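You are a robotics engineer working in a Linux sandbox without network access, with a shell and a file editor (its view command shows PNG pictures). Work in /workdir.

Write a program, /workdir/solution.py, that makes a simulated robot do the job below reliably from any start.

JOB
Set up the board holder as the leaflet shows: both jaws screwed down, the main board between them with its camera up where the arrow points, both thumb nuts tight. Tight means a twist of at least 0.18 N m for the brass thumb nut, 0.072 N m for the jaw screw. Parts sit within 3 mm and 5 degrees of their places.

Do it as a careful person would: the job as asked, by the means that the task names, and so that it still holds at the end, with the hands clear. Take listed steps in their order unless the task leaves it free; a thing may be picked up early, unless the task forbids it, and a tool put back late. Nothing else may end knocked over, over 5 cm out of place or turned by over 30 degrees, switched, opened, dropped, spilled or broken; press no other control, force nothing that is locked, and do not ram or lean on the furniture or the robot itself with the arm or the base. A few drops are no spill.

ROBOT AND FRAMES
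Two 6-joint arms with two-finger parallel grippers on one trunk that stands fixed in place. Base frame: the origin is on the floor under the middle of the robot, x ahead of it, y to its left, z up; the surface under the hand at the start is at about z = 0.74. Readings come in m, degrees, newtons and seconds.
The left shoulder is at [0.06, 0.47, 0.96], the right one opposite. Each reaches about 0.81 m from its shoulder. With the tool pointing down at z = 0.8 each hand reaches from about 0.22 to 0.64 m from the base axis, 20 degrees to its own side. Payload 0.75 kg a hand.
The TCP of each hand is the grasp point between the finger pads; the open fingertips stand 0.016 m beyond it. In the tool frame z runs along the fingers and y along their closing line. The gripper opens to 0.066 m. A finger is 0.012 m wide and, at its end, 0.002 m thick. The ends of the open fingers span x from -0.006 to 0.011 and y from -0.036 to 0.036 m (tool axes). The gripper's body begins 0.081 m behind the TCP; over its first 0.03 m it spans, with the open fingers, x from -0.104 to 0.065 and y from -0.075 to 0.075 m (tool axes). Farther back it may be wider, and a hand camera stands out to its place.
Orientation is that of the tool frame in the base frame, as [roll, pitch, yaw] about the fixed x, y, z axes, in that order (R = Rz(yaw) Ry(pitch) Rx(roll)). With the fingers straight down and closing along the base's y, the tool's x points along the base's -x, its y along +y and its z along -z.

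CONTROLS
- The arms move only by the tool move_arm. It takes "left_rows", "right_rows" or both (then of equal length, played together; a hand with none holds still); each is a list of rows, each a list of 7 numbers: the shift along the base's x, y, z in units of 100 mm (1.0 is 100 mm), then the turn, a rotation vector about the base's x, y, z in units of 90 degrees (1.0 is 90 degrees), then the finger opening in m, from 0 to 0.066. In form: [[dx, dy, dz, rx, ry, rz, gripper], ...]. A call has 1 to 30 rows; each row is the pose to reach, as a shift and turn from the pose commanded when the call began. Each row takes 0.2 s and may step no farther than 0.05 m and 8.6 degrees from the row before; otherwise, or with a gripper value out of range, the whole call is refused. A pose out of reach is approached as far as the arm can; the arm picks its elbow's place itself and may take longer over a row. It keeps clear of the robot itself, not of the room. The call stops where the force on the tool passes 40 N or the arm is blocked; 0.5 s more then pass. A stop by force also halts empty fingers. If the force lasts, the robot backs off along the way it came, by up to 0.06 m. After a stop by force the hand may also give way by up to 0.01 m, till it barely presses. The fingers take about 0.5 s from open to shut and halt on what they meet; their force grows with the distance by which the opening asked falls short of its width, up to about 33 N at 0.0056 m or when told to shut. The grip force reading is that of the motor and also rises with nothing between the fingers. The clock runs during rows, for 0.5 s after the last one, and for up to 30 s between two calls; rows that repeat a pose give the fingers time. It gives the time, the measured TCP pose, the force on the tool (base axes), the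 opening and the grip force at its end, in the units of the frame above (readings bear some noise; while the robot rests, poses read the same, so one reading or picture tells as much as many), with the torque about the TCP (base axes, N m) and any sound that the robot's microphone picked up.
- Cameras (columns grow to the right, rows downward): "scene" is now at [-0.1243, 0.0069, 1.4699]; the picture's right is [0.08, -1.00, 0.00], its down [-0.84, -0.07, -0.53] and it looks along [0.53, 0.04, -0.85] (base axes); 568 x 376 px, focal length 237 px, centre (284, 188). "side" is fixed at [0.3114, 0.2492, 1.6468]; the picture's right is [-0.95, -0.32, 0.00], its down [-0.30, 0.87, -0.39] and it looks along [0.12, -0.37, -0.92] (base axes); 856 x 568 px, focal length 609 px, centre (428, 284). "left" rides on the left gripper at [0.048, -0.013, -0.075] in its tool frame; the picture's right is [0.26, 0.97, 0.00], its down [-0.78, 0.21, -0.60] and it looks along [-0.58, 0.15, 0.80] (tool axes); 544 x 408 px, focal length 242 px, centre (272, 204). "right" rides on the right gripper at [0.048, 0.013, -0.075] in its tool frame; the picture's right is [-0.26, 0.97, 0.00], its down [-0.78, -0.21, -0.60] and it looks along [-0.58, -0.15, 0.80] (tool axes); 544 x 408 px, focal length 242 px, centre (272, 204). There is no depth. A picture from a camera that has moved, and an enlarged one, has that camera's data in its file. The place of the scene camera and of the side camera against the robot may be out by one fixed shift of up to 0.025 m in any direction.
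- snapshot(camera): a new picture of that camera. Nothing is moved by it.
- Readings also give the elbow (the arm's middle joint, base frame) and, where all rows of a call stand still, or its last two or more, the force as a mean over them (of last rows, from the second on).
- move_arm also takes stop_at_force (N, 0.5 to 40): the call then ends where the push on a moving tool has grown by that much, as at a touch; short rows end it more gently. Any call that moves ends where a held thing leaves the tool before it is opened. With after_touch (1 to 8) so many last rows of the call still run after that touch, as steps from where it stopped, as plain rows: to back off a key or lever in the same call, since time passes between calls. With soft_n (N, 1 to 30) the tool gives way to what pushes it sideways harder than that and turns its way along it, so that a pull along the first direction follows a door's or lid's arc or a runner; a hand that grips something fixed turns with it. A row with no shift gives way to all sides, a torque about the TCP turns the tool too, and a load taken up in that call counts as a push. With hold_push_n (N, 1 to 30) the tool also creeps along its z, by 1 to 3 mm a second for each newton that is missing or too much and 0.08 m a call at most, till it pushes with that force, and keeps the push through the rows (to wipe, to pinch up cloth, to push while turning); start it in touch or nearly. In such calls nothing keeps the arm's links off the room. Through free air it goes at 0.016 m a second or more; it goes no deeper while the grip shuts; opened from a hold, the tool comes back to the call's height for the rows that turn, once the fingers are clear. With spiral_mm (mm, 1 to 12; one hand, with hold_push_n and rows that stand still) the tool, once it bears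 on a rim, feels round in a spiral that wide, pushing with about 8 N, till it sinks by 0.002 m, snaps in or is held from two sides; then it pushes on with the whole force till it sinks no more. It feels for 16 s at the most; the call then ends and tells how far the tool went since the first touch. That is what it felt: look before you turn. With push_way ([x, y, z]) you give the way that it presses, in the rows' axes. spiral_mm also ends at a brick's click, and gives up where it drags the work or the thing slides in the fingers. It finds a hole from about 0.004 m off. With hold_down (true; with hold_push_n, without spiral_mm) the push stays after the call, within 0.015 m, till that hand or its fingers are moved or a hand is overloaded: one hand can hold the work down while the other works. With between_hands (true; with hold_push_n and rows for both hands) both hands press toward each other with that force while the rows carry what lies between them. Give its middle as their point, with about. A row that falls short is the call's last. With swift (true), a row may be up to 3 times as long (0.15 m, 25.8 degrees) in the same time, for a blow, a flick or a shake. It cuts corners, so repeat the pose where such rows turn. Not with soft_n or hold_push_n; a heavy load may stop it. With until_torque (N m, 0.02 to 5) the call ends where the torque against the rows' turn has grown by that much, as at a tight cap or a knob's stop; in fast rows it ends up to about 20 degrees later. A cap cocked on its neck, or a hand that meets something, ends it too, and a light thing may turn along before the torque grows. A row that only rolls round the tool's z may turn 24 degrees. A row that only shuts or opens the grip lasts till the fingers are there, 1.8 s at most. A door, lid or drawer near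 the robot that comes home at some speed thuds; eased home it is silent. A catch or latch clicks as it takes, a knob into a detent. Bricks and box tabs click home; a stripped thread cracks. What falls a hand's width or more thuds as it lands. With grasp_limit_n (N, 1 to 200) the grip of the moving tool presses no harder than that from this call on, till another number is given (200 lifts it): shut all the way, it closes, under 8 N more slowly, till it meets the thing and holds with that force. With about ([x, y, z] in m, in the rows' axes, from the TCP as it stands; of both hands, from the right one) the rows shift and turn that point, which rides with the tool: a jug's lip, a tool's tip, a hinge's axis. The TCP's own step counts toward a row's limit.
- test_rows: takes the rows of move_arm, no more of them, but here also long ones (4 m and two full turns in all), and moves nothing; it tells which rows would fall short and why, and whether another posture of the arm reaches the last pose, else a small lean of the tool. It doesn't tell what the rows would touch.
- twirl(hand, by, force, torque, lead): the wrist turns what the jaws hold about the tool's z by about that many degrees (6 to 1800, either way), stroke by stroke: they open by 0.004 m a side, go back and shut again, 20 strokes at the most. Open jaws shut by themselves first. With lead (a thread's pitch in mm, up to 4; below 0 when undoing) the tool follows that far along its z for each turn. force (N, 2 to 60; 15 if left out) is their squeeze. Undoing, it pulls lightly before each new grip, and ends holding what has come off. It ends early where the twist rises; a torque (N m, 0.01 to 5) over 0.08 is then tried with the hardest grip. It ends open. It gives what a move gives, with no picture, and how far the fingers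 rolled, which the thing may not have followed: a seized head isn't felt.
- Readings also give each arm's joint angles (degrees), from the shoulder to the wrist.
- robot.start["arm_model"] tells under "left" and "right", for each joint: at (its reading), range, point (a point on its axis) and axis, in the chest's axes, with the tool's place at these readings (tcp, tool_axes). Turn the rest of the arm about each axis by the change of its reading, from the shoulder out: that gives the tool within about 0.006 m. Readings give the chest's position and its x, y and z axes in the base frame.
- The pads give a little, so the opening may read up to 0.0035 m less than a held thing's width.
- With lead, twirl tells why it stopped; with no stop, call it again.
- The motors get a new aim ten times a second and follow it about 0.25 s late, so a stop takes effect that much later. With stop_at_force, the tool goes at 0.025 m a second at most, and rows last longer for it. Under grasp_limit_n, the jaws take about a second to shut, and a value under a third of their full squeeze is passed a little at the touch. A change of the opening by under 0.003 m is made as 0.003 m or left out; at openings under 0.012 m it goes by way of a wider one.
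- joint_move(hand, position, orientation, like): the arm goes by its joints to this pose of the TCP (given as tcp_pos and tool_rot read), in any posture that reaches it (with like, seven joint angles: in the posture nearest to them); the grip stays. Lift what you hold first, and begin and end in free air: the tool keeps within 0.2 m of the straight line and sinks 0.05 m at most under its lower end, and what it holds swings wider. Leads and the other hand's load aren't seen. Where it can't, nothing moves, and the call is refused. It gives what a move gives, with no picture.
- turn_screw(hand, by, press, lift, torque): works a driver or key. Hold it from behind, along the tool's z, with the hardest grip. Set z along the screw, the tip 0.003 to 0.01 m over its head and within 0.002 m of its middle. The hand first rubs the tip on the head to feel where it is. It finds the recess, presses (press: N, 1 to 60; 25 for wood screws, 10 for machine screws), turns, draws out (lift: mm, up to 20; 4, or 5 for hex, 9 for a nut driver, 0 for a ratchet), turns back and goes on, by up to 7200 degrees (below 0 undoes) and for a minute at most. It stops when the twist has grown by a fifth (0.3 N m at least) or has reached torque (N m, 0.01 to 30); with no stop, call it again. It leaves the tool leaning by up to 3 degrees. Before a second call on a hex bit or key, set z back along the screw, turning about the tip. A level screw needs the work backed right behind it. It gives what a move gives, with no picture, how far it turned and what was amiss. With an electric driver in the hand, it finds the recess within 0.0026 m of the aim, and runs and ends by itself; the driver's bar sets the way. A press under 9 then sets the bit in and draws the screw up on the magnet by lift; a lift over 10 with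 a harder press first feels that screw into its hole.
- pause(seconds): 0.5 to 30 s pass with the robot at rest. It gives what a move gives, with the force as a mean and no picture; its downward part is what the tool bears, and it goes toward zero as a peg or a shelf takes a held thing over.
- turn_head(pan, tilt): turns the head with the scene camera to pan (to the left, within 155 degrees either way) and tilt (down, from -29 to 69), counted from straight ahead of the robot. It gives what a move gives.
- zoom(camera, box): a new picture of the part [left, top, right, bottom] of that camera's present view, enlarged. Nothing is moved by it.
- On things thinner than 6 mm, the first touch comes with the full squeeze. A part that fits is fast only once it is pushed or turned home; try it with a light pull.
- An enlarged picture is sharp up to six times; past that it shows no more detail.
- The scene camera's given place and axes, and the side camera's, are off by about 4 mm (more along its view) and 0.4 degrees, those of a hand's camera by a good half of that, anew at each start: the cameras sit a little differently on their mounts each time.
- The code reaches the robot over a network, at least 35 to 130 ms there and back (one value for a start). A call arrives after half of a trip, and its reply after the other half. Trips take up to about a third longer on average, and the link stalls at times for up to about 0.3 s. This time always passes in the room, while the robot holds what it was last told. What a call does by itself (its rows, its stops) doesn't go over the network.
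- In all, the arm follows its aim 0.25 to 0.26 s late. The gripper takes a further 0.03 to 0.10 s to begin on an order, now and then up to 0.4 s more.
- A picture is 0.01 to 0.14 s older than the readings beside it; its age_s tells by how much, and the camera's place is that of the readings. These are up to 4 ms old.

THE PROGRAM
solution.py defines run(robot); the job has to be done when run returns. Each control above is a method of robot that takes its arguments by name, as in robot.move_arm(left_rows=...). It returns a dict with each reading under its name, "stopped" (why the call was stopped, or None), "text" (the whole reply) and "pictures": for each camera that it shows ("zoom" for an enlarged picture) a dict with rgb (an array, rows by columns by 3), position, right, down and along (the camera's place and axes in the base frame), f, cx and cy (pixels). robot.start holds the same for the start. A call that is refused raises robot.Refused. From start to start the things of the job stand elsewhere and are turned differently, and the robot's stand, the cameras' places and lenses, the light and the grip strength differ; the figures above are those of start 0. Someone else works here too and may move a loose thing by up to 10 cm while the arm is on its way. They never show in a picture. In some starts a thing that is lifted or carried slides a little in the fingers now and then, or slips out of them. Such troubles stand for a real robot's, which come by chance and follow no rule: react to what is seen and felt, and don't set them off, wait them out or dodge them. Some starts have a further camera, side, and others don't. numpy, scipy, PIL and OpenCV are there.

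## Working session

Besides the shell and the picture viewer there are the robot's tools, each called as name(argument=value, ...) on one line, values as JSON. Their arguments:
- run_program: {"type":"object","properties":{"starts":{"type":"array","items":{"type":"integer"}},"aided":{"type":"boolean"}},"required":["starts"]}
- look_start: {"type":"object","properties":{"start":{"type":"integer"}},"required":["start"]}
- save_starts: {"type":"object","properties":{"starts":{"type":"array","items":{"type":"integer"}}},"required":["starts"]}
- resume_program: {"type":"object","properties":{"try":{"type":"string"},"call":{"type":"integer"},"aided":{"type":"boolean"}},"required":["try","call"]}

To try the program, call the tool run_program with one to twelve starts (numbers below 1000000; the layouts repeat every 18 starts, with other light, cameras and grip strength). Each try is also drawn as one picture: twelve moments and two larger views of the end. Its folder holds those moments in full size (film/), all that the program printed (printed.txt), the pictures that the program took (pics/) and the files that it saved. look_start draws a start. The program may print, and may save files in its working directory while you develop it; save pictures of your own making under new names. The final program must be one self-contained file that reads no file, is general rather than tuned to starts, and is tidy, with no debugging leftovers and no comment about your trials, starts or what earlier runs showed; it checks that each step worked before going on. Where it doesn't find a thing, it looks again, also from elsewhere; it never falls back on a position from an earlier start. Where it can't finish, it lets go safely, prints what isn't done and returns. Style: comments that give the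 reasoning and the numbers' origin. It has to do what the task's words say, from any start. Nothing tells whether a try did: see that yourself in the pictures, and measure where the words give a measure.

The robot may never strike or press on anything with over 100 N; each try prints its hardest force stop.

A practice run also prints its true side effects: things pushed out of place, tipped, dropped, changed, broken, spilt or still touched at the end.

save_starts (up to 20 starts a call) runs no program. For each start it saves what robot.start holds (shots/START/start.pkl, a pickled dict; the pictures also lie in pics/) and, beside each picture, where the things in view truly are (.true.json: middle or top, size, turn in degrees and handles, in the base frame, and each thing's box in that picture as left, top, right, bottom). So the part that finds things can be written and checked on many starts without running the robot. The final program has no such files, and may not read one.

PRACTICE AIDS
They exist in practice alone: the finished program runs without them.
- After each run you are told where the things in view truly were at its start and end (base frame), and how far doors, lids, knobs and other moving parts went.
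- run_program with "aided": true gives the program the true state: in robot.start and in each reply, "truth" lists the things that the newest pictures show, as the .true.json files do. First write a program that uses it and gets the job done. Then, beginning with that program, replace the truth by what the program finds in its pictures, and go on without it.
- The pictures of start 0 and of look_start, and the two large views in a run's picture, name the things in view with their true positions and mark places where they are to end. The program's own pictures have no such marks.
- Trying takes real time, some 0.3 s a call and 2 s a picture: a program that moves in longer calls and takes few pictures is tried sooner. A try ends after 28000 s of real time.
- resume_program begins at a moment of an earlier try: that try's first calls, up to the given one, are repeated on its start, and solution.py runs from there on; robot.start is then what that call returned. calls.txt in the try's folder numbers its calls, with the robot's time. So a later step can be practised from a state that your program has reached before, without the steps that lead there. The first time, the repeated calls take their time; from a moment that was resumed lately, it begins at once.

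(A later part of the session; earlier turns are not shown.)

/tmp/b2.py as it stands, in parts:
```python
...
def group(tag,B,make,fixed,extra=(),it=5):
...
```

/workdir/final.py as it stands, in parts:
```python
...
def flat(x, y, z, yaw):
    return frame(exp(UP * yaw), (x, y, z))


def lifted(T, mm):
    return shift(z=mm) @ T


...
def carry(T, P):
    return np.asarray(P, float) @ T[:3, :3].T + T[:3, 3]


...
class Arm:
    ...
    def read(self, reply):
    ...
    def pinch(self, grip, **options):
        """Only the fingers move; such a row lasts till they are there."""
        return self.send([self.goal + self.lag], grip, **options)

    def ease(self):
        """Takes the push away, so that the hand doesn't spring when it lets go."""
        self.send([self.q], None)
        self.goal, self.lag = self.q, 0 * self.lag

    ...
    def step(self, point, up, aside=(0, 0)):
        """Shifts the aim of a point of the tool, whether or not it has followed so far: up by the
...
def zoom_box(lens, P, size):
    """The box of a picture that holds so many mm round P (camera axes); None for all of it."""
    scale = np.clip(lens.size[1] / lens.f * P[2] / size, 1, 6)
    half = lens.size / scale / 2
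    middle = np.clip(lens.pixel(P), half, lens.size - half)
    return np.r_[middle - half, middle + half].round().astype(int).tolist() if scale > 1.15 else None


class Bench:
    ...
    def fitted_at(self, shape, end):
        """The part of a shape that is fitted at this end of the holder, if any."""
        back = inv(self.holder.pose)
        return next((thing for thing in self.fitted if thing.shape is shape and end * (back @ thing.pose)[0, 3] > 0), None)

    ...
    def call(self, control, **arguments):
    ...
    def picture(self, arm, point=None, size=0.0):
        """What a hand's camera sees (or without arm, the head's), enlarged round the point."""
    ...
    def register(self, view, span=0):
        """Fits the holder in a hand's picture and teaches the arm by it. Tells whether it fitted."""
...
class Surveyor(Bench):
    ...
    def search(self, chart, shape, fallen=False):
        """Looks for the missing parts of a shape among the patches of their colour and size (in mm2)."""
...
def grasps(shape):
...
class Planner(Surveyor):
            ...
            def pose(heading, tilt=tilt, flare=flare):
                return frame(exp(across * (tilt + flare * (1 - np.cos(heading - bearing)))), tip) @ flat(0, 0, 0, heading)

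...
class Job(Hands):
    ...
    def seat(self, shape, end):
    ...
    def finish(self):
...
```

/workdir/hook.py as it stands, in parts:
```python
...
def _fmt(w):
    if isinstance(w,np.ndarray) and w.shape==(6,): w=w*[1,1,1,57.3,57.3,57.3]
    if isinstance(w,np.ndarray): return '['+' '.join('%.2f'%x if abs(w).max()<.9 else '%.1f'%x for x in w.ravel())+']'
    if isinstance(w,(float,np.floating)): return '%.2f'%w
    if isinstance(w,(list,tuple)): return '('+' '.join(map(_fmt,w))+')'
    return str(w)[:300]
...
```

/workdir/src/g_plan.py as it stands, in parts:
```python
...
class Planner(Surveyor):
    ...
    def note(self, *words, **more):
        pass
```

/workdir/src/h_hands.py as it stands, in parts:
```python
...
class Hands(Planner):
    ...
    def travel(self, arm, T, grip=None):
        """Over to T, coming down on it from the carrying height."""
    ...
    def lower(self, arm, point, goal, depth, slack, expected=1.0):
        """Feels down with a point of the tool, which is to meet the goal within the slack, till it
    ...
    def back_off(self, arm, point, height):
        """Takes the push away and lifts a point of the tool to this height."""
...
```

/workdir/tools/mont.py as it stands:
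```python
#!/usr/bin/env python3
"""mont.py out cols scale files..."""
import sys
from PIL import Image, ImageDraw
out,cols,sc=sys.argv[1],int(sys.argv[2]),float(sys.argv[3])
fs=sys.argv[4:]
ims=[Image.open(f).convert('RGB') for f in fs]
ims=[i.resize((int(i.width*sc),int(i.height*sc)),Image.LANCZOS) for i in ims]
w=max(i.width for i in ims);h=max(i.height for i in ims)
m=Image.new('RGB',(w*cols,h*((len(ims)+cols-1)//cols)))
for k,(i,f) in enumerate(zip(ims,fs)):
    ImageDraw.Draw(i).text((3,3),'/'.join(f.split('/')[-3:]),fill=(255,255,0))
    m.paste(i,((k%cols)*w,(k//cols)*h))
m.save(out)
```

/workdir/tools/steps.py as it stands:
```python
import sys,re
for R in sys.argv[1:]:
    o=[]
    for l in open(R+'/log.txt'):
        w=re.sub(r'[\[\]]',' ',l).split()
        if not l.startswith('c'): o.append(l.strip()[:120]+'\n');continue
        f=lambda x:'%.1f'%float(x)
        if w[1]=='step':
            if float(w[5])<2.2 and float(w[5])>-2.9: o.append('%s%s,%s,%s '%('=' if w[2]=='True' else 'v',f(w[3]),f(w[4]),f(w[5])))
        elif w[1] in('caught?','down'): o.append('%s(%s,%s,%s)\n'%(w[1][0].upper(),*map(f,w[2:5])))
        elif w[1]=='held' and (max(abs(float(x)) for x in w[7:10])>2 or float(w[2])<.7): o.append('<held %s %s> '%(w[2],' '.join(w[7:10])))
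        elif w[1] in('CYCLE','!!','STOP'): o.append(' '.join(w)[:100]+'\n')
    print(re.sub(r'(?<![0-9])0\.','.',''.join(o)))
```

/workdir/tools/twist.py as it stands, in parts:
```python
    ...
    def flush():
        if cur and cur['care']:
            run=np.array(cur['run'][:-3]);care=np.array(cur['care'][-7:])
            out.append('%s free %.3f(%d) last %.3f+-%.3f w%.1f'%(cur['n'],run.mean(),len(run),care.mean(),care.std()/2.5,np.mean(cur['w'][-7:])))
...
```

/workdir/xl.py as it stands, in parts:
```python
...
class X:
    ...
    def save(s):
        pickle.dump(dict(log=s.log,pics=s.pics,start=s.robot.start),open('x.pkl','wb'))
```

```bash
cd /workdir; cat > tools/mv.py <<'E'
import json,numpy as np,sys
np.set_printoptions(precision=1,suppress=True,linewidth=200)
run,a,b=sys.argv[1],int(sys.argv[2]),int(sys.argv[3]);out=[]
for l in open('/workdir/runs/%s/moves.txt'%run):
    m=json.loads(l)
    if a<=m[0]<=b:
        q0,g0,l0,g,lag,q,play=map(np.array,m[6:13]);out.append((m[0],0,'   m%d p%d n%d g-q %s F %s'%(m[0],m[2],m[4],g-q,m[-1])))
for l in open('/workdir/runs/%s/log.txt'%run):
    if l[0]=='c' and l[1].isdigit() and a<=int(l.split()[0][1:])<=b: out.append((int(l.split()[0][1:]),1,l.strip()[:150]))
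for o in sorted(out,key=lambda o:o[:2]): print(o[2])
E
python tools/mv.py 115_start126 211 229; python tools/mv.py 115_start125 259 275; rm -f /tmp/a.png; P=runs/115_start126; Q=runs/115_start125; python tools/mont.py /tmp/a.png 3 0.9 $P/d019.jpg $P/d020.jpg $P/d021.jpg $Q/d022.jpg $Q/d023.jpg $Q/d024.jpg
```

```text
   m211 p1 n1 g-q [-0.1 -0.3 -0.6  0.2 -0.7  0.1] F [-4.5, 5.3, 1.9]
c211   step True [-0.69 0.37] -0.21
   m212 p1 n1 g-q [-0.1 -0.1 -0.7  0.1 -0.7  0.1] F [-7.8, 7.8, 2.4]
c212   step False [-0.44 0.21] -0.23
   m213 p1 n1 g-q [-0.1  0.1 -1.   0.2 -0.   0.2] F [3.0, -1.8, 2.7]
c213   step False [-0.30 -0.03] -0.30
c213 stop [0.59 -0.73 -0.68]
c214 held 0.87 74 [-0.44 0.71 0.53 0.84 0.60 0.13] #20
c214 guide 0.88 [-1.8 0.7 2.3 -1.0 -1.0 0.3]
c214 caught? [2.5 -1.2 -2.6]
   m215 p1 n1 g-q [-0.1  0.2 -1.2 -0.   0.1  0.2] F [1.7, -2.0, 2.0]
c215   step False [2.5 -1.2] -2.59
   m216 p1 n1 g-q [-0.1 -0.1 -0.8  0.  -0.4  0.1] F [-11.2, 10.0, 1.5]
c216   step False [-1.6 0.9] -2.18
   m217 p1 n1 g-q [-0.1 -0.1 -0.7  0.  -0.4  0.3] F [-2.3, 1.5, 3.2]
c217   step False [-1.4 1.3] -4.32
   m218 p1 n1 g-q [-0.1  0.  -0.8  0.  -0.   0.3] F [-3.0, 2.6, 2.3]
c218   step False [-0.26 0.32] -5.10
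   m219 p1 n1 g-q [-0.1  0.1 -1.  -0.   0.   0.3] F [1.3, -0.8, 2.9]
c219   step False [0.18 -0.11] -5.37
   m220 p1 n1 g-q [-0.1  0.2 -1.  -0.   0.   0.3] F [1.7, -0.9, 2.6]
c220   step False [-0.59 0.19] -6.38
   m221 p1 n1 g-q [-0.1  0.2 -0.9 -0.   0.1  0.2] F [1.2, -0.7, 4.0]
c221   step False [-0.69 0.09] -6.68
c221 down [-0.6 -0.1 -7.9] 12.80
   m224 p0 n2 g-q [0. 0. 0. 0. 0. 0.] F [4.2, -4.0, -6.3]
c224 STOP stopped in row 3 (left hand): the force on the tool passed its limit at 92 N (the readings are from after the stop); the commanded pose is n
c224 == sits left screw [489.5 67.1 753.0] t=212/172
c225 reg l True [0.04 0.02 0.50 -0.04 -0.06 -0.04] (h-75 l8)
c226 gauge 0.29 [0.3 -0.1 -1.6 -0.3 -0.1 0.0] #21
   m227 p0 n1 g-q [-0.1  0.3  1.6 -0.1 -0.5  0.6] F [1.6, -0.7, -4.4]
c228 reg l True [-0.14 0.06 0.23 -0.00 0.02 0.07] (h-76 l9)
c229 gauge 0.29 [-0.4 0.8 13.9 -0.4 -9.3 -0.0] #22
   m259 p1 n1 g-q [-0.1  0.2 -0.2  1.5  0.4 -1.7] F [-1.0, 2.4, 3.6]
c259   step False [0.12 -0.07] -1.82
c259 stop [0.7 -0.3 -1.7]
c260 held 0.88 63 [0.05 -0.24 0.08 -0.69 -0.17 0.24] #23
c260 guide 0.86 [-0.74 -0.20 0.12 -0.02 -0.07 0.15]
c260 caught? [0.9 -0.2 -1.5]
   m261 p1 n1 g-q [-0.1  0.2 -0.2  0.8  0.4 -0.8] F [-4.8, 7.2, 3.3]
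c261   step False [0.9 -0.2] -1.54
   m262 p1 n1 g-q [-0.   0.3 -0.3  1.2  0.7 -1.1] F [-0.9, 1.4, 2.2]
c262   step False [-1.0 0.6] -4.13
   m263 p1 n1 g-q [-0.1  0.2 -0.4  2.   0.7 -1.9] F [-0.6, 1.4, 3.3]
c263   step False [0.10 -0.23] -3.54
   m264 p1 n1 g-q [-0.1  0.3 -0.4  1.4  0.7 -1.6] F [-2.2, 1.9, 3.8]
c264   step False [0.74 0.59] -4.49
   m265 p1 n1 g-q [-0.   0.4 -0.4  1.4  0.8 -1.3] F [-0.9, 1.6, 2.6]
c265   step False [-0.71 0.07] -5.46
   m266 p1 n1 g-q [-0.1  0.4 -0.3  1.5  0.7 -1.3] F [-0.9, 1.0, 2.4]
c266   step False [-0.18 -0.21] -5.72
   m267 p1 n1 g-q [-0.   0.4 -0.4  1.6  0.7 -1.5] F [-0.5, 1.8, 3.9]
c267   step False [-0.30 0.16] -6.73
c267 down [-0.4 0.8 -8.0] 12.80
c269 STOP stopped in row 1 (left hand): the force on the tool passed its limit at 40 N (the readings are from after the stop); the commanded pose is n
   m270 p0 n2 g-q [ 0.3 -0.5 -0.1  1.5  0.2 -1.3] F [9.8, -16.1, -7.6]
c270 == sits left screw [529.3 -72.4 753.0] t=264/208
c271 reg l True [-0.17 0.29 -0.40 0.03 -0.05 -0.01] (h148 l-46)
c272 gauge 0.00 [0.00 0.00 -0.00 -0.00 0.00 0.00] #24
   m273 p0 n1 g-q [ 0.  -0.1 -0.1 -0.2  0.   0.2] F [9.4, -12.7, -6.9]
c274 reg l True [0.05 -0.22 0.17 -0.05 -0.06 -0.01] (h148 l-46)
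c275 gauge 0.00 [-0.00 -0.00 -0.00 -0.00 -0.00 0.00] #25
```

View /tmp/a.png

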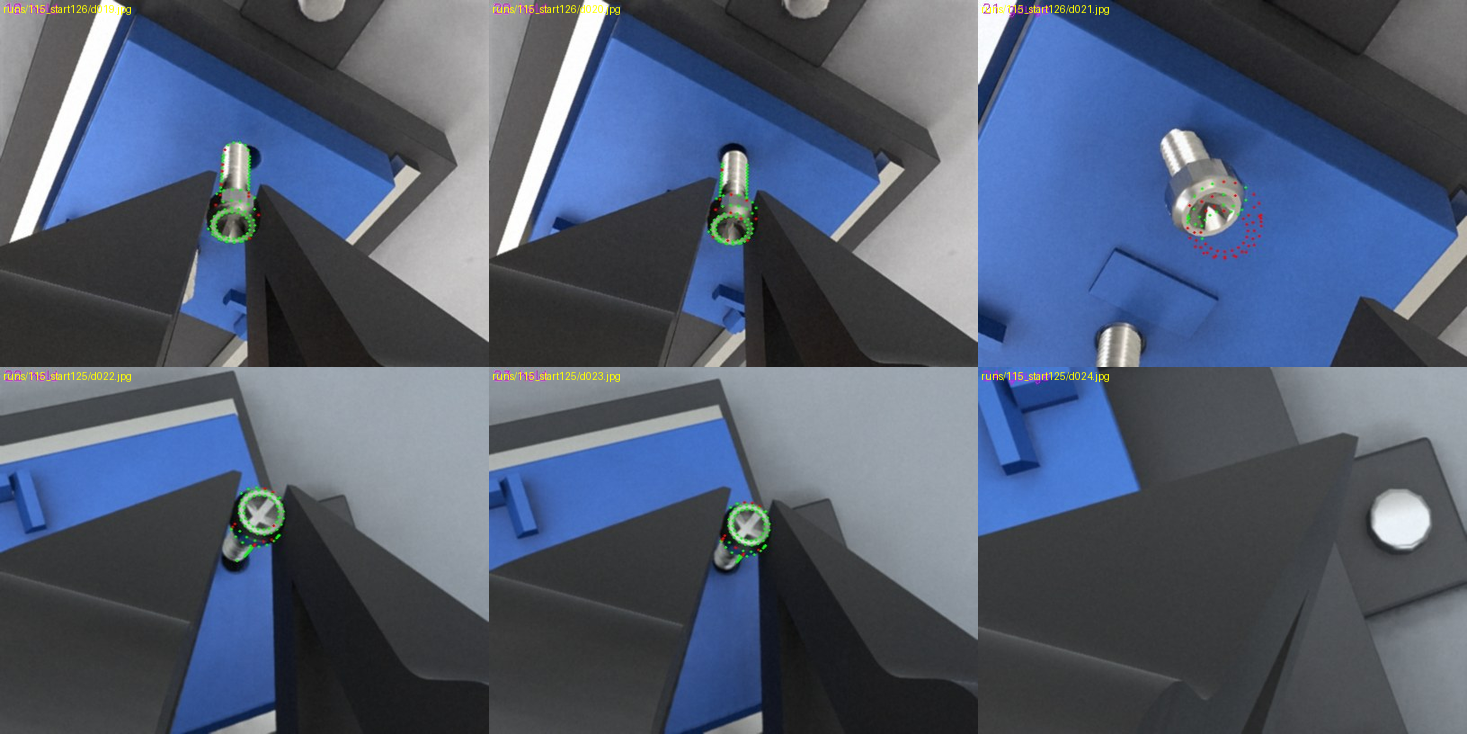

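```bash
cd /workdir; cat > /tmp/t.py <<'E'
import glob,re,json,numpy as np
rows=[]
for f in sorted(glob.glob('/workdir/runs/*_start*/log.txt')):
    L=open(f).read().split('\n');r=f.split('/')[-2]
    if int(r[:3])<55: continue
    for i,l in enumerate(L):
        if ' down ' in l and l.endswith('12.80'):
            nxt=L[i+1:i+14]
            if not any('sits' in x and 'screw' in x for x in nxt[:3]): continue
            j=next((k for k,x in enumerate(nxt) if ('==' in x and 'sits' not in x) or 'survey' in x),len(nxt));nxt=nxt[:j]
            bad=any('!! sits' in x for x in nxt);stop=any('STOP' in x for x in nxt)
            hl=next((re.search(r'\(h.*?\)',x).group(0) for x in nxt if ' reg ' in x),'')
            g=[x for x in L[max(0,i-40):i] if ' guide ' in x]
            rows.append((r,l.split()[0],re.search(r'\[.*\]',l).group(0),hl,bad,stop,g[-1].split(' ',2)[2] if g else ''))
print(len(rows))
for r in rows:
    if r[4] or r[5]: print(*r)
d=np.array([[float(x) for x in r[2].strip('[]').split()] for r in rows]);bad=np.array([r[4] for r in rows]);run=np.array([int(r[0][:3]) for r in rows])
for a,b in((55,60),(60,71),(71,108),(108,111),(111,120)):
    m=(run>=a)&(run<b);print(a,b,m.sum(),bad[m].sum(),np.percentile(d[m,2],[10,50,90]) if m.any() else '')
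E
python /tmp/t.py; diff <(sed -n '/def put/,/def gauge/p' tools/src_ctx12/h_hands.py) <(sed -n '/def put/,/def gauge/p' src/h_hands.py)
```

```text
93
067_start65 c924 [-0.9 -0.1 -3.7] (h77 l55) True False 0.92 [0.67 -0.78 0.44 0.25 -0.15 -0.13]
108_start33 c329 [-0.9 -0.7 -7.4] (h-28 l34) True False 1.00 [0.9 0.9 0.1 0.2 -0.3 0.0]
111_start104 c1186 [-1.0 1.0 -7.1] (h93 l-51) True False 1.00 [-0.25 -0.42 0.31 0.19 0.10 0.25]
115_start125 c267 [-0.4 0.8 -8.0] (h148 l-46) True True 0.86 [-0.74 -0.20 0.12 -0.02 -0.07 0.15]
115_start126 c221 [-0.6 -0.1 -7.9] (h-75 l8) True True 0.88 [-1.8 0.7 2.3 -1.0 -1.0 0.3]
55 60 5 0 [-7.78 -7.1  -6.9 ]
60 71 42 1 [-8.99 -7.5  -6.91]
71 108 0 0 
108 111 17 1 [-8.46 -7.7  -7.1 ]
111 120 29 3 [-9.22 -7.7  -7.08]
6c6,7
<         mouth = carry(pose, seat.point) + UP * seat.entry
---
>         nominal = carry(pose, seat.point) + UP * seat.entry
>         mouth = nominal.copy()
26a28,31
>                 if not seen.good:   # swung round it, perhaps onto a rail
>                     stud = carry(seat.guide.pose, (STUD_X - JAW_X, 0, 0))
>                     seen = self.recognise(view, seat.guide, [swung(lifted(seat.guide.pose, 1), UP * turn, stud)
>                                                              for turn in rad(np.arange(-12, 13, 3))], 1, 0.04)
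35,36c40,41
<             by its own width would topple when let go."""
<             mouth[:] += around
---
>             by its own width would topple when let go; on its way it draws a shifted jaw into place."""
>             mouth[:] = nominal + around
```

```bash
cd /workdir; ls runs/115_start126/*put.pkl runs/115_start125/*put.pkl | head -12 | tr '\n' ' '; sed -n 220,226p runs/115_start126/calls.txt; echo /workdir/runs/115_start126/ck194_put.pkl > resume.txt; ls -t runs/115_start126/ck19*_put.pkl > resume.txt; sed -i 's#^runs#/workdir/runs#' resume.txt; cat resume.txt; cat > probe.py <<'E'
def probe(job,arm,seat):
    R=job.robot
    arm.read(R.start);arm.goal,arm.lag=arm.q,np.zeros(6);arm.commanded=arm.told[:3,:3]
    def show(tag):
        r=R.zoom(camera=arm.side,box=zoom_box(arm.lens,carry(inv(arm.pose@arm.eye),seat.pose[:3,3]+UP*20),70))
        Image.fromarray(r['pictures']['zoom']['rgb']).save('p_%s.png'%tag)
        job.note(tag,str([(t['name'][-5:],t['centre'],t['tilt']) for t in r['truth'] if 'jaw' in t['name']]))
    show('0')
    for k in range(3):
        job.call('pause',seconds=0.5);show('w%d'%k)
E
```

```text
runs/115_start125/ck1155_put.pkl runs/115_start125/ck1272_put.pkl runs/115_start125/ck128_put.pkl runs/115_start125/ck1386_put.pkl runs/115_start125/ck1436_put.pkl runs/115_start125/ck1530_put.pkl runs/115_start125/ck1576_put.pkl runs/115_start125/ck161_put.pkl runs/115_start125/ck1632_put.pkl runs/115_start125/ck2016_put.pkl runs/115_start125/ck236_put.pkl runs/115_start125/ck317_put.pkl 220 208.9 s move_arm
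221 209.7 s move_arm
222 210.5 s move_arm
223 211.4 s move_arm
224 212.9 s move_arm
225 213.0 s snapshot
226 213.1 s zoom
/workdir/runs/115_start126/ck195_put.pkl
```

resume_program(try="115_start126", call=223, aided=true)

```text
start 126: the program ran to its end; ended at 215 s after 7 calls; force stops 0; side effects: none; picture: runs/116_start126/film.png
truly, at the start (base frame, m): blue holder jaw middle [0.502, 0.169, 0.748], turned 127.0 degrees; blue holder jaw middle [0.485, -0.205, 0.748], turned 13.0 degrees; green main board middle [0.334, 0.076, 0.742], turned -103.0 degrees; jaw screw middle [0.42, 0.205, 0.755], turned -90.0 degrees; jaw screw middle [0.42, 0.169, 0.755], turned -90.0 degrees; brass thumb nut middle [0.412, -0.186, 0.746], turned -58.0 degrees; brass thumb nut middle [0.444, -0.313, 0.746], turned 1.0 degrees; stubby screwdriver middle [0.328, 0.217, 0.756], turned -102.0 degrees
truly, at the end (base frame, m): blue holder jaw middle [0.485, 0.042, 0.762], turned 90.0 degrees; blue holder jaw middle [0.485, -0.097, 0.762], turned -90.0 degrees; green main board middle [0.334, 0.076, 0.742], turned -103.0 degrees; jaw screw middle [0.483, 0.124, 0.743], turned -51.0 degrees; jaw screw middle [0.42, 0.169, 0.755], turned -90.0 degrees; brass thumb nut middle [0.412, -0.186, 0.746], turned -58.0 degrees; brass thumb nut middle [0.444, -0.313, 0.746], turned 1.0 degrees; stubby screwdriver middle [0.328, 0.217, 0.756], turned -102.0 degrees; leaflet middle [0.748, -0.066, 0.873], turned -100.0 degrees; yellow screwdriver middle [0.367, -0.735, 0.81], turned 137.0 degrees
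```

```bash
cd /workdir; P=runs/116_start126; cut -c1-250 $P/log.txt; rm -f /tmp/a.png; python tools/mont.py /tmp/a.png 4 0.8 $P/p_0.png $P/p_w0.png $P/p_w1.png $P/p_w2.png; cat > probe.py <<'E'
def probe(job,arm,seat):
    R=job.robot
    arm.read(R.start);arm.goal,arm.lag=arm.q,np.zeros(6);arm.commanded=arm.told[:3,:3];arm.grip=0
    def show(tag):
        r=R.zoom(camera=arm.side,box=zoom_box(arm.lens,carry(inv(arm.pose@arm.eye),seat.pose[:3,3]+UP*18),45))
        Image.fromarray(r['pictures']['zoom']['rgb']).save('p_%s.png'%tag)
        job.note(tag,arm.width,arm.squeeze,str([(t['name'][-5:],t['centre'],t['tilt']) for t in r['truth'] if 'jaw' in t['name']]))
    show('0')
    job.call('pause',seconds=0.5);show('1')
    arm.pinch(12.5);show('2')
    job.call('pause',seconds=0.5);show('3')
E
```

```text
c195 0 [('r jaw', [0.485, 0.042, 0.762], 0), ('r jaw', [0.485, -0.097, 0.762], 0), ('screw', [0.476, 0.063, 0.767], 21), ('screw', [0.42, 0.169, 0.755], 0)]
c196 w0 [('r jaw', [0.485, 0.042, 0.763], 1), ('r jaw', [0.485, -0.097, 0.762], 0), ('screw', [0.475, 0.063, 0.769], 5), ('screw', [0.42, 0.169, 0.755], 0)]
c197 w1 [('r jaw', [0.485, 0.042, 0.762], 0), ('r jaw', [0.485, -0.097, 0.762], 0), ('screw', [0.483, 0.124, 0.743], 82), ('screw', [0.42, 0.169, 0.755], 0)]
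c198 w2 [('r jaw', [0.485, 0.042, 0.762], 0), ('r jaw', [0.485, -0.097, 0.762], 0), ('screw', [0.483, 0.124, 0.743], 82), ('screw', [0.42, 0.169, 0.755], 0)]
end t=215/128
```

View /tmp/a.png

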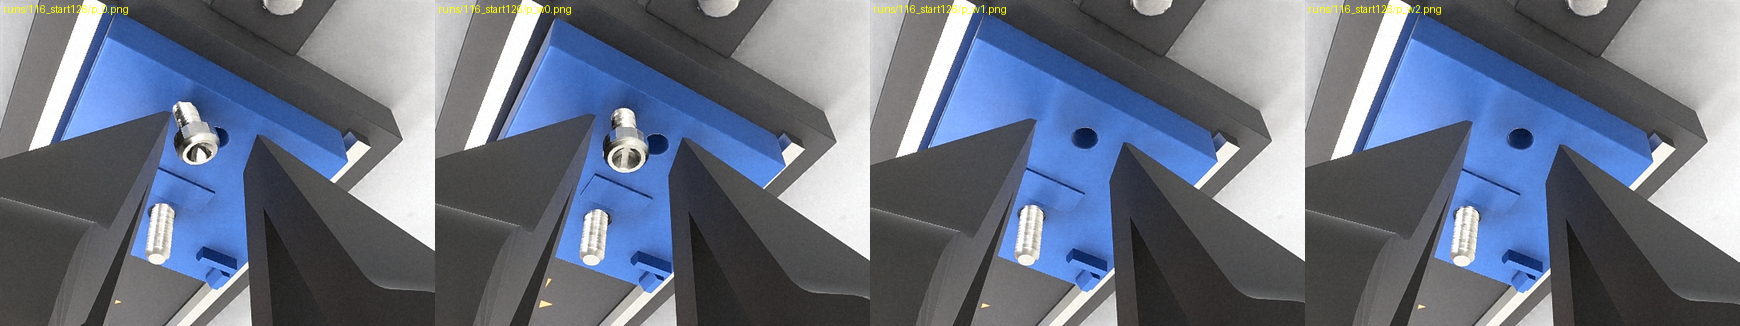

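resume_program(try="115_start126", call=222, aided=true)

```text
start 126: the program ran to its end; ended at 215 s after 7 calls; force stops 0; side effects: none; picture: runs/117_start126/film.png
truly, at the start (base frame, m): blue holder jaw middle [0.502, 0.169, 0.748], turned 127.0 degrees; blue holder jaw middle [0.485, -0.205, 0.748], turned 13.0 degrees; green main board middle [0.334, 0.076, 0.742], turned -103.0 degrees; jaw screw middle [0.42, 0.205, 0.755], turned -90.0 degrees; jaw screw middle [0.42, 0.169, 0.755], turned -90.0 degrees; brass thumb nut middle [0.412, -0.186, 0.746], turned -58.0 degrees; brass thumb nut middle [0.444, -0.313, 0.746], turned 1.0 degrees; stubby screwdriver middle [0.328, 0.217, 0.756], turned -102.0 degrees
truly, at the end (base frame, m): blue holder jaw middle [0.485, 0.041, 0.762], turned 90.0 degrees; blue holder jaw middle [0.485, -0.097, 0.762], turned -90.0 degrees; green main board middle [0.334, 0.076, 0.742], turned -103.0 degrees; jaw screw middle [0.485, 0.06, 0.764], turned 131.0 degrees; jaw screw middle [0.42, 0.169, 0.755], turned -90.0 degrees; brass thumb nut middle [0.412, -0.186, 0.746], turned -58.0 degrees; brass thumb nut middle [0.444, -0.313, 0.746], turned 1.0 degrees; stubby screwdriver middle [0.328, 0.217, 0.756], turned -102.0 degrees; leaflet middle [0.748, -0.066, 0.873], turned -100.0 degrees; yellow screwdriver middle [0.367, -0.735, 0.81], turned 137.0 degrees
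```

```bash
cd /workdir; P=runs/117_start126; cut -c1-250 $P/log.txt; rm -f /tmp/a.png; python tools/mont.py /tmp/a.png 4 0.8 $P/p_0.png $P/p_1.png $P/p_2.png $P/p_3.png
```

```text
c195 0 7.80 32.70 [('r jaw', [0.485, 0.042, 0.762], 0), ('r jaw', [0.485, -0.097, 0.762], 0), ('screw', [0.484, 0.062, 0.767], 0), ('screw', [0.42, 0.169, 0.755], 0)]
c196 1 7.80 32.60 [('r jaw', [0.485, 0.042, 0.762], 0), ('r jaw', [0.485, -0.097, 0.762], 0), ('screw', [0.484, 0.062, 0.767], 0), ('screw', [0.42, 0.169, 0.755], 0)]
c197 2 12.90 0.00 [('r jaw', [0.485, 0.041, 0.762], 0), ('r jaw', [0.485, -0.097, 0.762], 0), ('screw', [0.485, 0.06, 0.764], 0), ('screw', [0.42, 0.169, 0.755], 0)]
c198 3 12.90 0.10 [('r jaw', [0.485, 0.041, 0.762], 0), ('r jaw', [0.485, -0.097, 0.762], 0), ('screw', [0.485, 0.06, 0.764], 0), ('screw', [0.42, 0.169, 0.755], 0)]
end t=214/128
```

View /tmp/a.png

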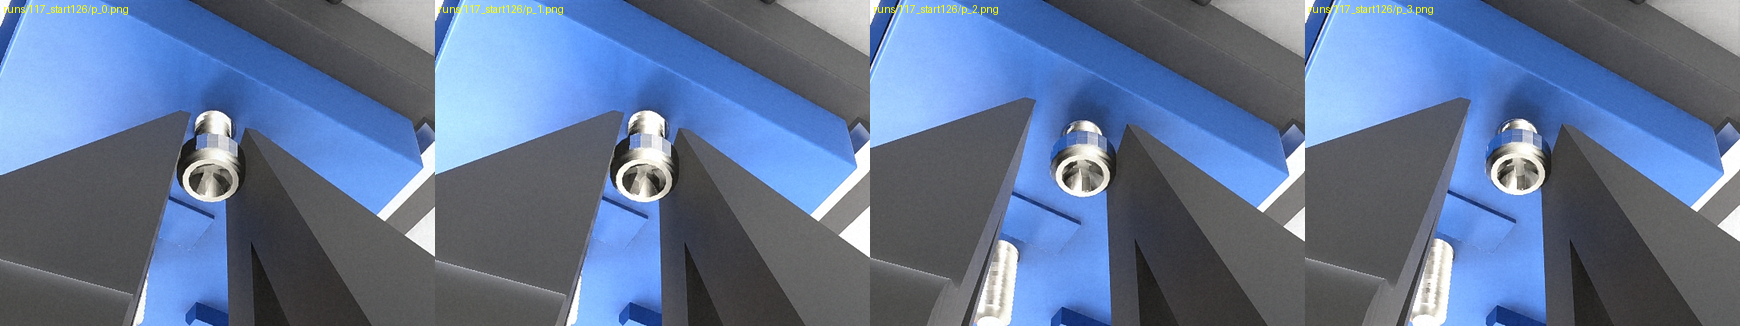

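```bash
cd /workdir; cat > probe.py <<'E'
def probe(job,arm,seat):
    R=job.robot;rng=np.random.default_rng(int(time.time()));t0=time.time()
    KINDS=open('/workdir/kinds.txt').read().split()
    arm.read(R.start);arm.goal,arm.lag=arm.q,np.zeros(6);arm.commanded=arm.told[:3,:3];arm.grip=0
    job.register(job.picture(arm));screw=arm.held;arm.pinch(12.5);arm.held=None;job.tighten=None;del job.tighten
    Job.tighten=lambda s,t:True
    job.loose.remove(screw);screw.pose=seat.pose;screw.base=seat.guide;job.fitted.append(screw)
    heading=rad(-75);out=open('cycles.txt','w')
    def truth():
        R.zoom(camera=arm.side,box=[0,0,544,408]) if False else job.call('snapshot',camera=arm.side)
        return [(t['name'][-5:],t['centre'],t['tilt']) for t in TRUTH if 'jaw' in t['name'] and norm(np.array(t['centre'][:2])*1000-seat.pose[:2,3])<40]
    n=0
    while time.time()-t0<float(KINDS[0]):
        T=flat(*seat.pose[:3,3],heading)@grasps(SCREW)[1].pose
        job.travel(arm,lifted(T,12),19);job.register(job.picture(arm));job.register(job.picture(arm))
        while time.time()-t0<float(KINDS[0]):
            n+=1;kind=KINDS[1+n%(len(KINDS)-1)]
            arm.go(lifted(T,5));job.lower(arm,TIP,carry(T,TIP),-0.6,0.8,-1);arm.pinch(0)
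            if not 7<arm.width<8.5: arm.pinch(19);arm.go(lifted(T,12));job.register(job.picture(arm));continue
            z0=carry(arm.pose,TIP);job.back_off(arm,TIP,z0[2]+7);job.lower(arm,TIP,z0+UP*5.8,0,1,-9)
            a=rng.uniform(0,6.28);r=rng.uniform(1,3);arm.step(TIP,0,r*np.array([np.cos(a),np.sin(a)]))
            if kind=='touch': job.lower(arm,TIP,np.r_[carry(arm.pose,TIP)[:2],z0[2]],2.5,1,2)
            arm.ease();off=carry(arm.pose,TIP)-z0;before=truth()
            if kind=='soft': arm.pinch(0,grasp_limit_n=2);job.call('pause',seconds=0.5);arm.pinch(19,grasp_limit_n=200)
            elif kind=='narrow': arm.pinch(11.5);arm.pinch(19)
            else: arm.pinch(19)
            after=truth();s=[t for t in after if t[0]=='screw']
            ok=len(s)==1 and abs(s[0][1][2]-.764)<.0015 and abs(s[0][1][0]-.485)<.0015 and abs(s[0][1][1]-.060)<.0015
            out.write('%s %s off%s %s -> %s\n'%(kind,'ok' if ok else 'BAD',_fmt(off),[t[1:] for t in before],'' if ok else after));out.flush()
            if not ok: break
        else: break
        job.call('pause',seconds=3)
        job.fitted.remove(screw);job.todo=[(SCREW,1)];job.upset=True;job.before.setdefault(SCREW,job.chart);job.finish()
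        screw=job.fitted_at(SCREW,1)
        if screw is None: break
E
echo "900 plain" > kinds.txt
```

```text
(no output)
```

resume_program(try="115_start126", call=222, aided=true)

```text
start 126: the program ran to its end; ended at 1472 s after 1534 calls; force stops 0; side effects: none; picture: runs/118_start126/film.png
truly, at the start (base frame, m): blue holder jaw middle [0.502, 0.169, 0.748], turned 127.0 degrees; blue holder jaw middle [0.485, -0.205, 0.748], turned 13.0 degrees; green main board middle [0.334, 0.076, 0.742], turned -103.0 degrees; jaw screw middle [0.42, 0.205, 0.755], turned -90.0 degrees; jaw screw middle [0.42, 0.169, 0.755], turned -90.0 degrees; brass thumb nut middle [0.412, -0.186, 0.746], turned -58.0 degrees; brass thumb nut middle [0.444, -0.313, 0.746], turned 1.0 degrees; stubby screwdriver middle [0.328, 0.217, 0.756], turned -102.0 degrees
truly, at the end (base frame, m): blue holder jaw middle [0.485, 0.041, 0.762], turned 90.0 degrees; blue holder jaw middle [0.485, -0.096, 0.762], turned -90.0 degrees; green main board middle [0.334, 0.076, 0.742], turned -103.0 degrees; jaw screw middle [0.485, -0.116, 0.764], turned -89.0 degrees; brass thumb nut middle [0.412, -0.186, 0.746], turned -58.0 degrees; brass thumb nut middle [0.444, -0.313, 0.746], turned 1.0 degrees; stubby screwdriver middle [0.328, 0.217, 0.756], turned -102.0 degrees; leaflet middle [0.748, -0.066, 0.873], turned -100.0 degrees; yellow screwdriver middle [0.367, -0.735, 0.81], turned 137.0 degrees
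```

```bash
cd /workdir; P=runs/118_start126; wc -l $P/cycles.txt; grep -c BAD $P/cycles.txt; cut -c1-210 $P/cycles.txt | head -30; grep BAD $P/cycles.txt | cut -c1-260; tools/sum.sh $P | cut -c1-300
```

```text
13 runs/118_start126/cycles.txt
1
plain ok off[0.3 -1.7 4.3] [([0.485, 0.041, 0.762], 0), ([0.485, 0.059, 0.768], 1)] -> 
plain ok off[-0.8 -0.1 4.5] [([0.485, 0.041, 0.762], 0), ([0.485, 0.061, 0.768], 1)] -> 
plain ok off[-1.7 2.9 1.7] [([0.485, 0.042, 0.762], 0), ([0.484, 0.061, 0.766], 1)] -> 
plain ok off[-0.4 0.7 1.4] [([0.485, 0.041, 0.762], 0), ([0.485, 0.06, 0.766], 2)] -> 
plain ok off[-1.2 1.4 1.6] [([0.485, 0.042, 0.762], 0), ([0.485, 0.06, 0.765], 1)] -> 
plain ok off[-0.3 1.4 0.2] [([0.485, 0.042, 0.762], 0), ([0.485, 0.06, 0.764], 0)] -> 
plain ok off[-0.26 0.86 -0.41] [([0.485, 0.041, 0.762], 0), ([0.485, 0.06, 0.764], 0)] -> 
plain ok off[-1.0 0.5 3.2] [([0.485, 0.042, 0.762], 0), ([0.484, 0.061, 0.767], 1)] -> 
plain ok off[-1.3 -0.6 4.9] [([0.485, 0.041, 0.762], 0), ([0.484, 0.06, 0.769], 1)] -> 
plain ok off[-1.2 1.6 2.7] [([0.485, 0.042, 0.762], 0), ([0.484, 0.062, 0.766], 0)] -> 
plain ok off[1.1 -0.3 4.8] [([0.485, 0.042, 0.762], 0), ([0.486, 0.06, 0.769], 1)] -> 
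plain ok off[-1.2 2.2 1.8] [([0.485, 0.041, 0.762], 0), ([0.485, 0.06, 0.765], 2)] -> 
plain BAD off[-1.6 1.2 5.0] [([0.485, 0.042, 0.762], 0), ([0.484, 0.062, 0.769], 0)] -> [('r jaw', [0.485, 0.041, 0.762], 0)]
plain BAD off[-1.6 1.2 5.0] [([0.485, 0.042, 0.762], 0), ([0.484, 0.062, 0.769], 0)] -> [('r jaw', [0.485, 0.041, 0.762], 0)]
## runs/118_start126
c426 screw 1 t=391/161: p4 pick l (h-179l9) put cd-8.5 p1 pick r (h59l27) held0.70#12 put held0.66#13 held0.64#14 cd-9.4 end t=1471/901
```

```bash
cd /workdir; ls; wc -l src/*; cat probe.py; cat kinds.txt; cat resume.txt; cat hook.py
```

```text
__pycache__
build.py
dev.py
final.py
hook.py
kinds.txt
pics
probe.py
resume.txt
runs
shots
solution.py
src
start0
tools
xl.py
   141 src/a_geom.py
   246 src/b_edges.py
   160 src/c_parts.py
   247 src/d_arm.py
   127 src/e_bench.py
   301 src/f_survey.py
   305 src/g_plan.py
   542 src/h_hands.py
   241 src/i_job.py
  2310 total
def probe(job,arm,seat):
    R=job.robot;rng=np.random.default_rng(int(time.time()));t0=time.time()
    KINDS=open('/workdir/kinds.txt').read().split()
    arm.read(R.start);arm.goal,arm.lag=arm.q,np.zeros(6);arm.commanded=arm.told[:3,:3];arm.grip=0
    job.register(job.picture(arm));screw=arm.held;arm.pinch(12.5);arm.held=None;job.tighten=None;del job.tighten
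    Job.tighten=lambda s,t:True
    job.loose.remove(screw);screw.pose=seat.pose;screw.base=seat.guide;job.fitted.append(screw)
    heading=rad(-75);out=open('cycles.txt','w')
    def truth():
        R.zoom(camera=arm.side,box=[0,0,544,408]) if False else job.call('snapshot',camera=arm.side)
        return [(t['name'][-5:],t['centre'],t['tilt']) for t in TRUTH if 'jaw' in t['name'] and norm(np.array(t['centre'][:2])*1000-seat.pose[:2,3])<40]
    n=0
    while time.time()-t0<float(KINDS[0]):
        T=flat(*seat.pose[:3,3],heading)@grasps(SCREW)[1].pose
        job.travel(arm,lifted(T,12),19);job.register(job.picture(arm));job.register(job.picture(arm))
        while time.time()-t0<float(KINDS[0]):
            n+=1;kind=KINDS[1+n%(len(KINDS)-1)]
            arm.go(lifted(T,5));job.lower(arm,TIP,carry(T,TIP),-0.6,0.8,-1);arm.pinch(0)
            if not 7<arm.width<8.5: arm.pinch(19);arm.go(lifted(T,12));job.register(job.picture(arm));continue
            z0=carry(arm.pose,TIP);job.back_off(arm,TIP,z0[2]+7);job.lower(arm,TIP,z0+UP*5.8,0,1,-9)
            a=rng.uniform(0,6.28);r=rng.uniform(1,3);arm.step(TIP,0,r*np.array([np.cos(a),np.sin(a)]))
            if kind=='touch': job.lower(arm,TIP,np.r_[carry(arm.pose,TIP)[:2],z0[2]],2.5,1,2)
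            arm.ease();off=carry(arm.pose,TIP)-z0;before=truth()
            if kind=='soft': arm.pinch(0,grasp_limit_n=2);job.call('pause',seconds=0.5);arm.pinch(19,grasp_limit_n=200)
            elif kind=='narrow': arm.pinch(11.5);arm.pinch(19)
            else: arm.pinch(19)
            after=truth();s=[t for t in after if t[0]=='screw']
            ok=len(s)==1 and abs(s[0][1][2]-.764)<.0015 and abs(s[0][1][0]-.485)<.0015 and abs(s[0][1][1]-.060)<.0015
            out.write('%s %s off%s %s -> %s\n'%(kind,'ok' if ok else 'BAD',_fmt(off),[t[1:] for t in before],'' if ok else after));out.flush()
            if not ok: break
        else: break
        job.call('pause',seconds=3)
        job.fitted.remove(screw);job.todo=[(SCREW,1)];job.upset=True;job.before.setdefault(SCREW,job.chart);job.finish()
        screw=job.fitted_at(SCREW,1)
        if screw is None: break
900 plain
/workdir/runs/115_start126/ck195_put.pkl
"""development logging and checkpoints around the source parts"""
exec(open('/workdir/dev.py').read())
import traceback
_n=[0];_log=open('log.txt','w');_t0=time.time();_calls=[0,0.0]
def _fmt(w):
    if isinstance(w,np.ndarray) and w.shape==(6,): w=w*[1,1,1,57.3,57.3,57.3]
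    if isinstance(w,np.ndarray): return '['+' '.join('%.2f'%x if abs(w).max()<.9 else '%.1f'%x for x in w.ravel())+']'
    if isinstance(w,(float,np.floating)): return '%.2f'%w
    if isinstance(w,(list,tuple)): return '('+' '.join(map(_fmt,w))+')'
    return str(w)[:300]
def _note(self,*words,view=None,things=()):
    if words[0]=='survey': words=('survey',' '.join('%s(%d,%d,%d)'%(n[-3:],*p) for n,p in words[1]))
    line=' '.join(map(_fmt,words))
    if view is not None:
        _n[0]+=1;line+=' #%d'%_n[0]
        im=draw(view,[(t.shape,inv(view.camera)@p,self.hiders(view,t)) for t,p in things],text='%d %s'%(_n[0],words[0]))
        Image.fromarray(im).save('d%03d.jpg'%_n[0],quality=88)
    _log.write('c%d %s\n'%(_calls[0],line));_log.flush()
Planner.note=_note
_call=Bench.call
def call(self,control,**a):
    r=_call(self,control,**a);_calls[0]+=1;_calls[1]=r.get('clock',_calls[1]);globals()['LAST']=r
    if r.get('stopped') and 'torque' not in r['stopped']: _note(self,'STOP',r['stopped'])
    if 'truth' in r: globals()['TRUTH']=r['truth']
    return r
Bench.call=call
_reg=Bench.register
def register(self,view,span=0):
    old=view.arm.pose;g=_reg(self,view,span);self.note('reg',view.arm.side[0],g,gap(view.arm.pose,old),HL(view.arm.pose),**({} if g else dict(view=view,things=[(self.holder,self.holder.pose)])));return g
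Bench.register=register
def _save(self,name,args):
    dump('ck%d_%s.pkl'%(_calls[0],name),(self,name,args,_calls[0]),self.robot)
def _wrap(name):
    f=getattr(Job,name)
    def g(self,*a,**k):
        self.note('==',name,*[x.side if isinstance(x,Arm) else x.shape.name if isinstance(x,Thing) else x.name if isinstance(x,Shape) else HL(a[1].pose@x.pose) if isinstance(x,Grasp) else x.pose[:3,3] if isinstance(x,Seat) else x for x in a],'t=%d/%d'%(_calls[1],time.time()-_t0))
        if name in('mount','put','tighten'): _save(self,name,a)
        try: return f(self,*a,**k)
        except Trouble as e: self.note('!!',name,e);raise
    setattr(Job,name,g)
for _m in('mount','pick','put','tighten','calibrate','sits','scan'): _wrap(_m)
_run=run
def run(robot):
    try:
        if robot.start.get('clock',1)==0: _run(robot)
        else:
            path=open('/workdir/resume.txt').read().strip()
            job,name,args,_calls[0]=undump(path,robot)
            if not hasattr(job,'upset'):
                job.upset=False;job.before=getattr(job,'before',{});job.origins=getattr(job,'origins',{});job.doubts=[];job.mishaps=[]
                for a in job.arms: a.force=a.torque=np.zeros(3)
                if job.todo and job.todo[0][0] is BOARD and not job.origins: job.todo=STEPS[4:]
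            if os.path.exists('/workdir/steps.txt'): job.todo=[s for s in job.todo if s[0].name in open('/workdir/steps.txt').read()]
            if os.path.exists('/workdir/probe.py'):
                exec(open('/workdir/probe.py').read(),globals());probe(job,*args)
            else:
                if name=='tighten': job.tighten(*args);job.todo.pop(0)
                job.finish()
    except BaseException: s=traceback.format_exc();_log.write(s);print(s[-350:])
    _log.write('end t=%d/%d\n'%(_calls[1],time.time()-_t0));_log.flush()
_drive=Arm.drive;_moves=open('moves.txt','w')
def drive(self,angles,grips=None,pressing=False,**o):
    q0,g0,l0=self.q,self.goal,self.lag
    r=_drive(self,angles,grips,pressing,**o)
    _moves.write(json.dumps([_calls[0],self.side,bool(pressing),bool(r['stopped']),len(angles),bool(self.held)]+[np.round(deg(v),3).tolist() for v in(q0,g0,l0,self.goal,self.lag,self.q,self.play(self.q))]+[self.twist,self.torque.tolist(),self.force.tolist()])+'\n');_moves.flush()
    return r
Arm.drive=drive
def probe_truth():
    return ' '.join('%s' %t['yaw'] for t in globals().get('TRUTH',[]) if 'screw' in t['name'] and 'driver' not in t['name'])
if os.path.exists('/workdir/steps.py'): exec(open('/workdir/steps.py').read())
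```

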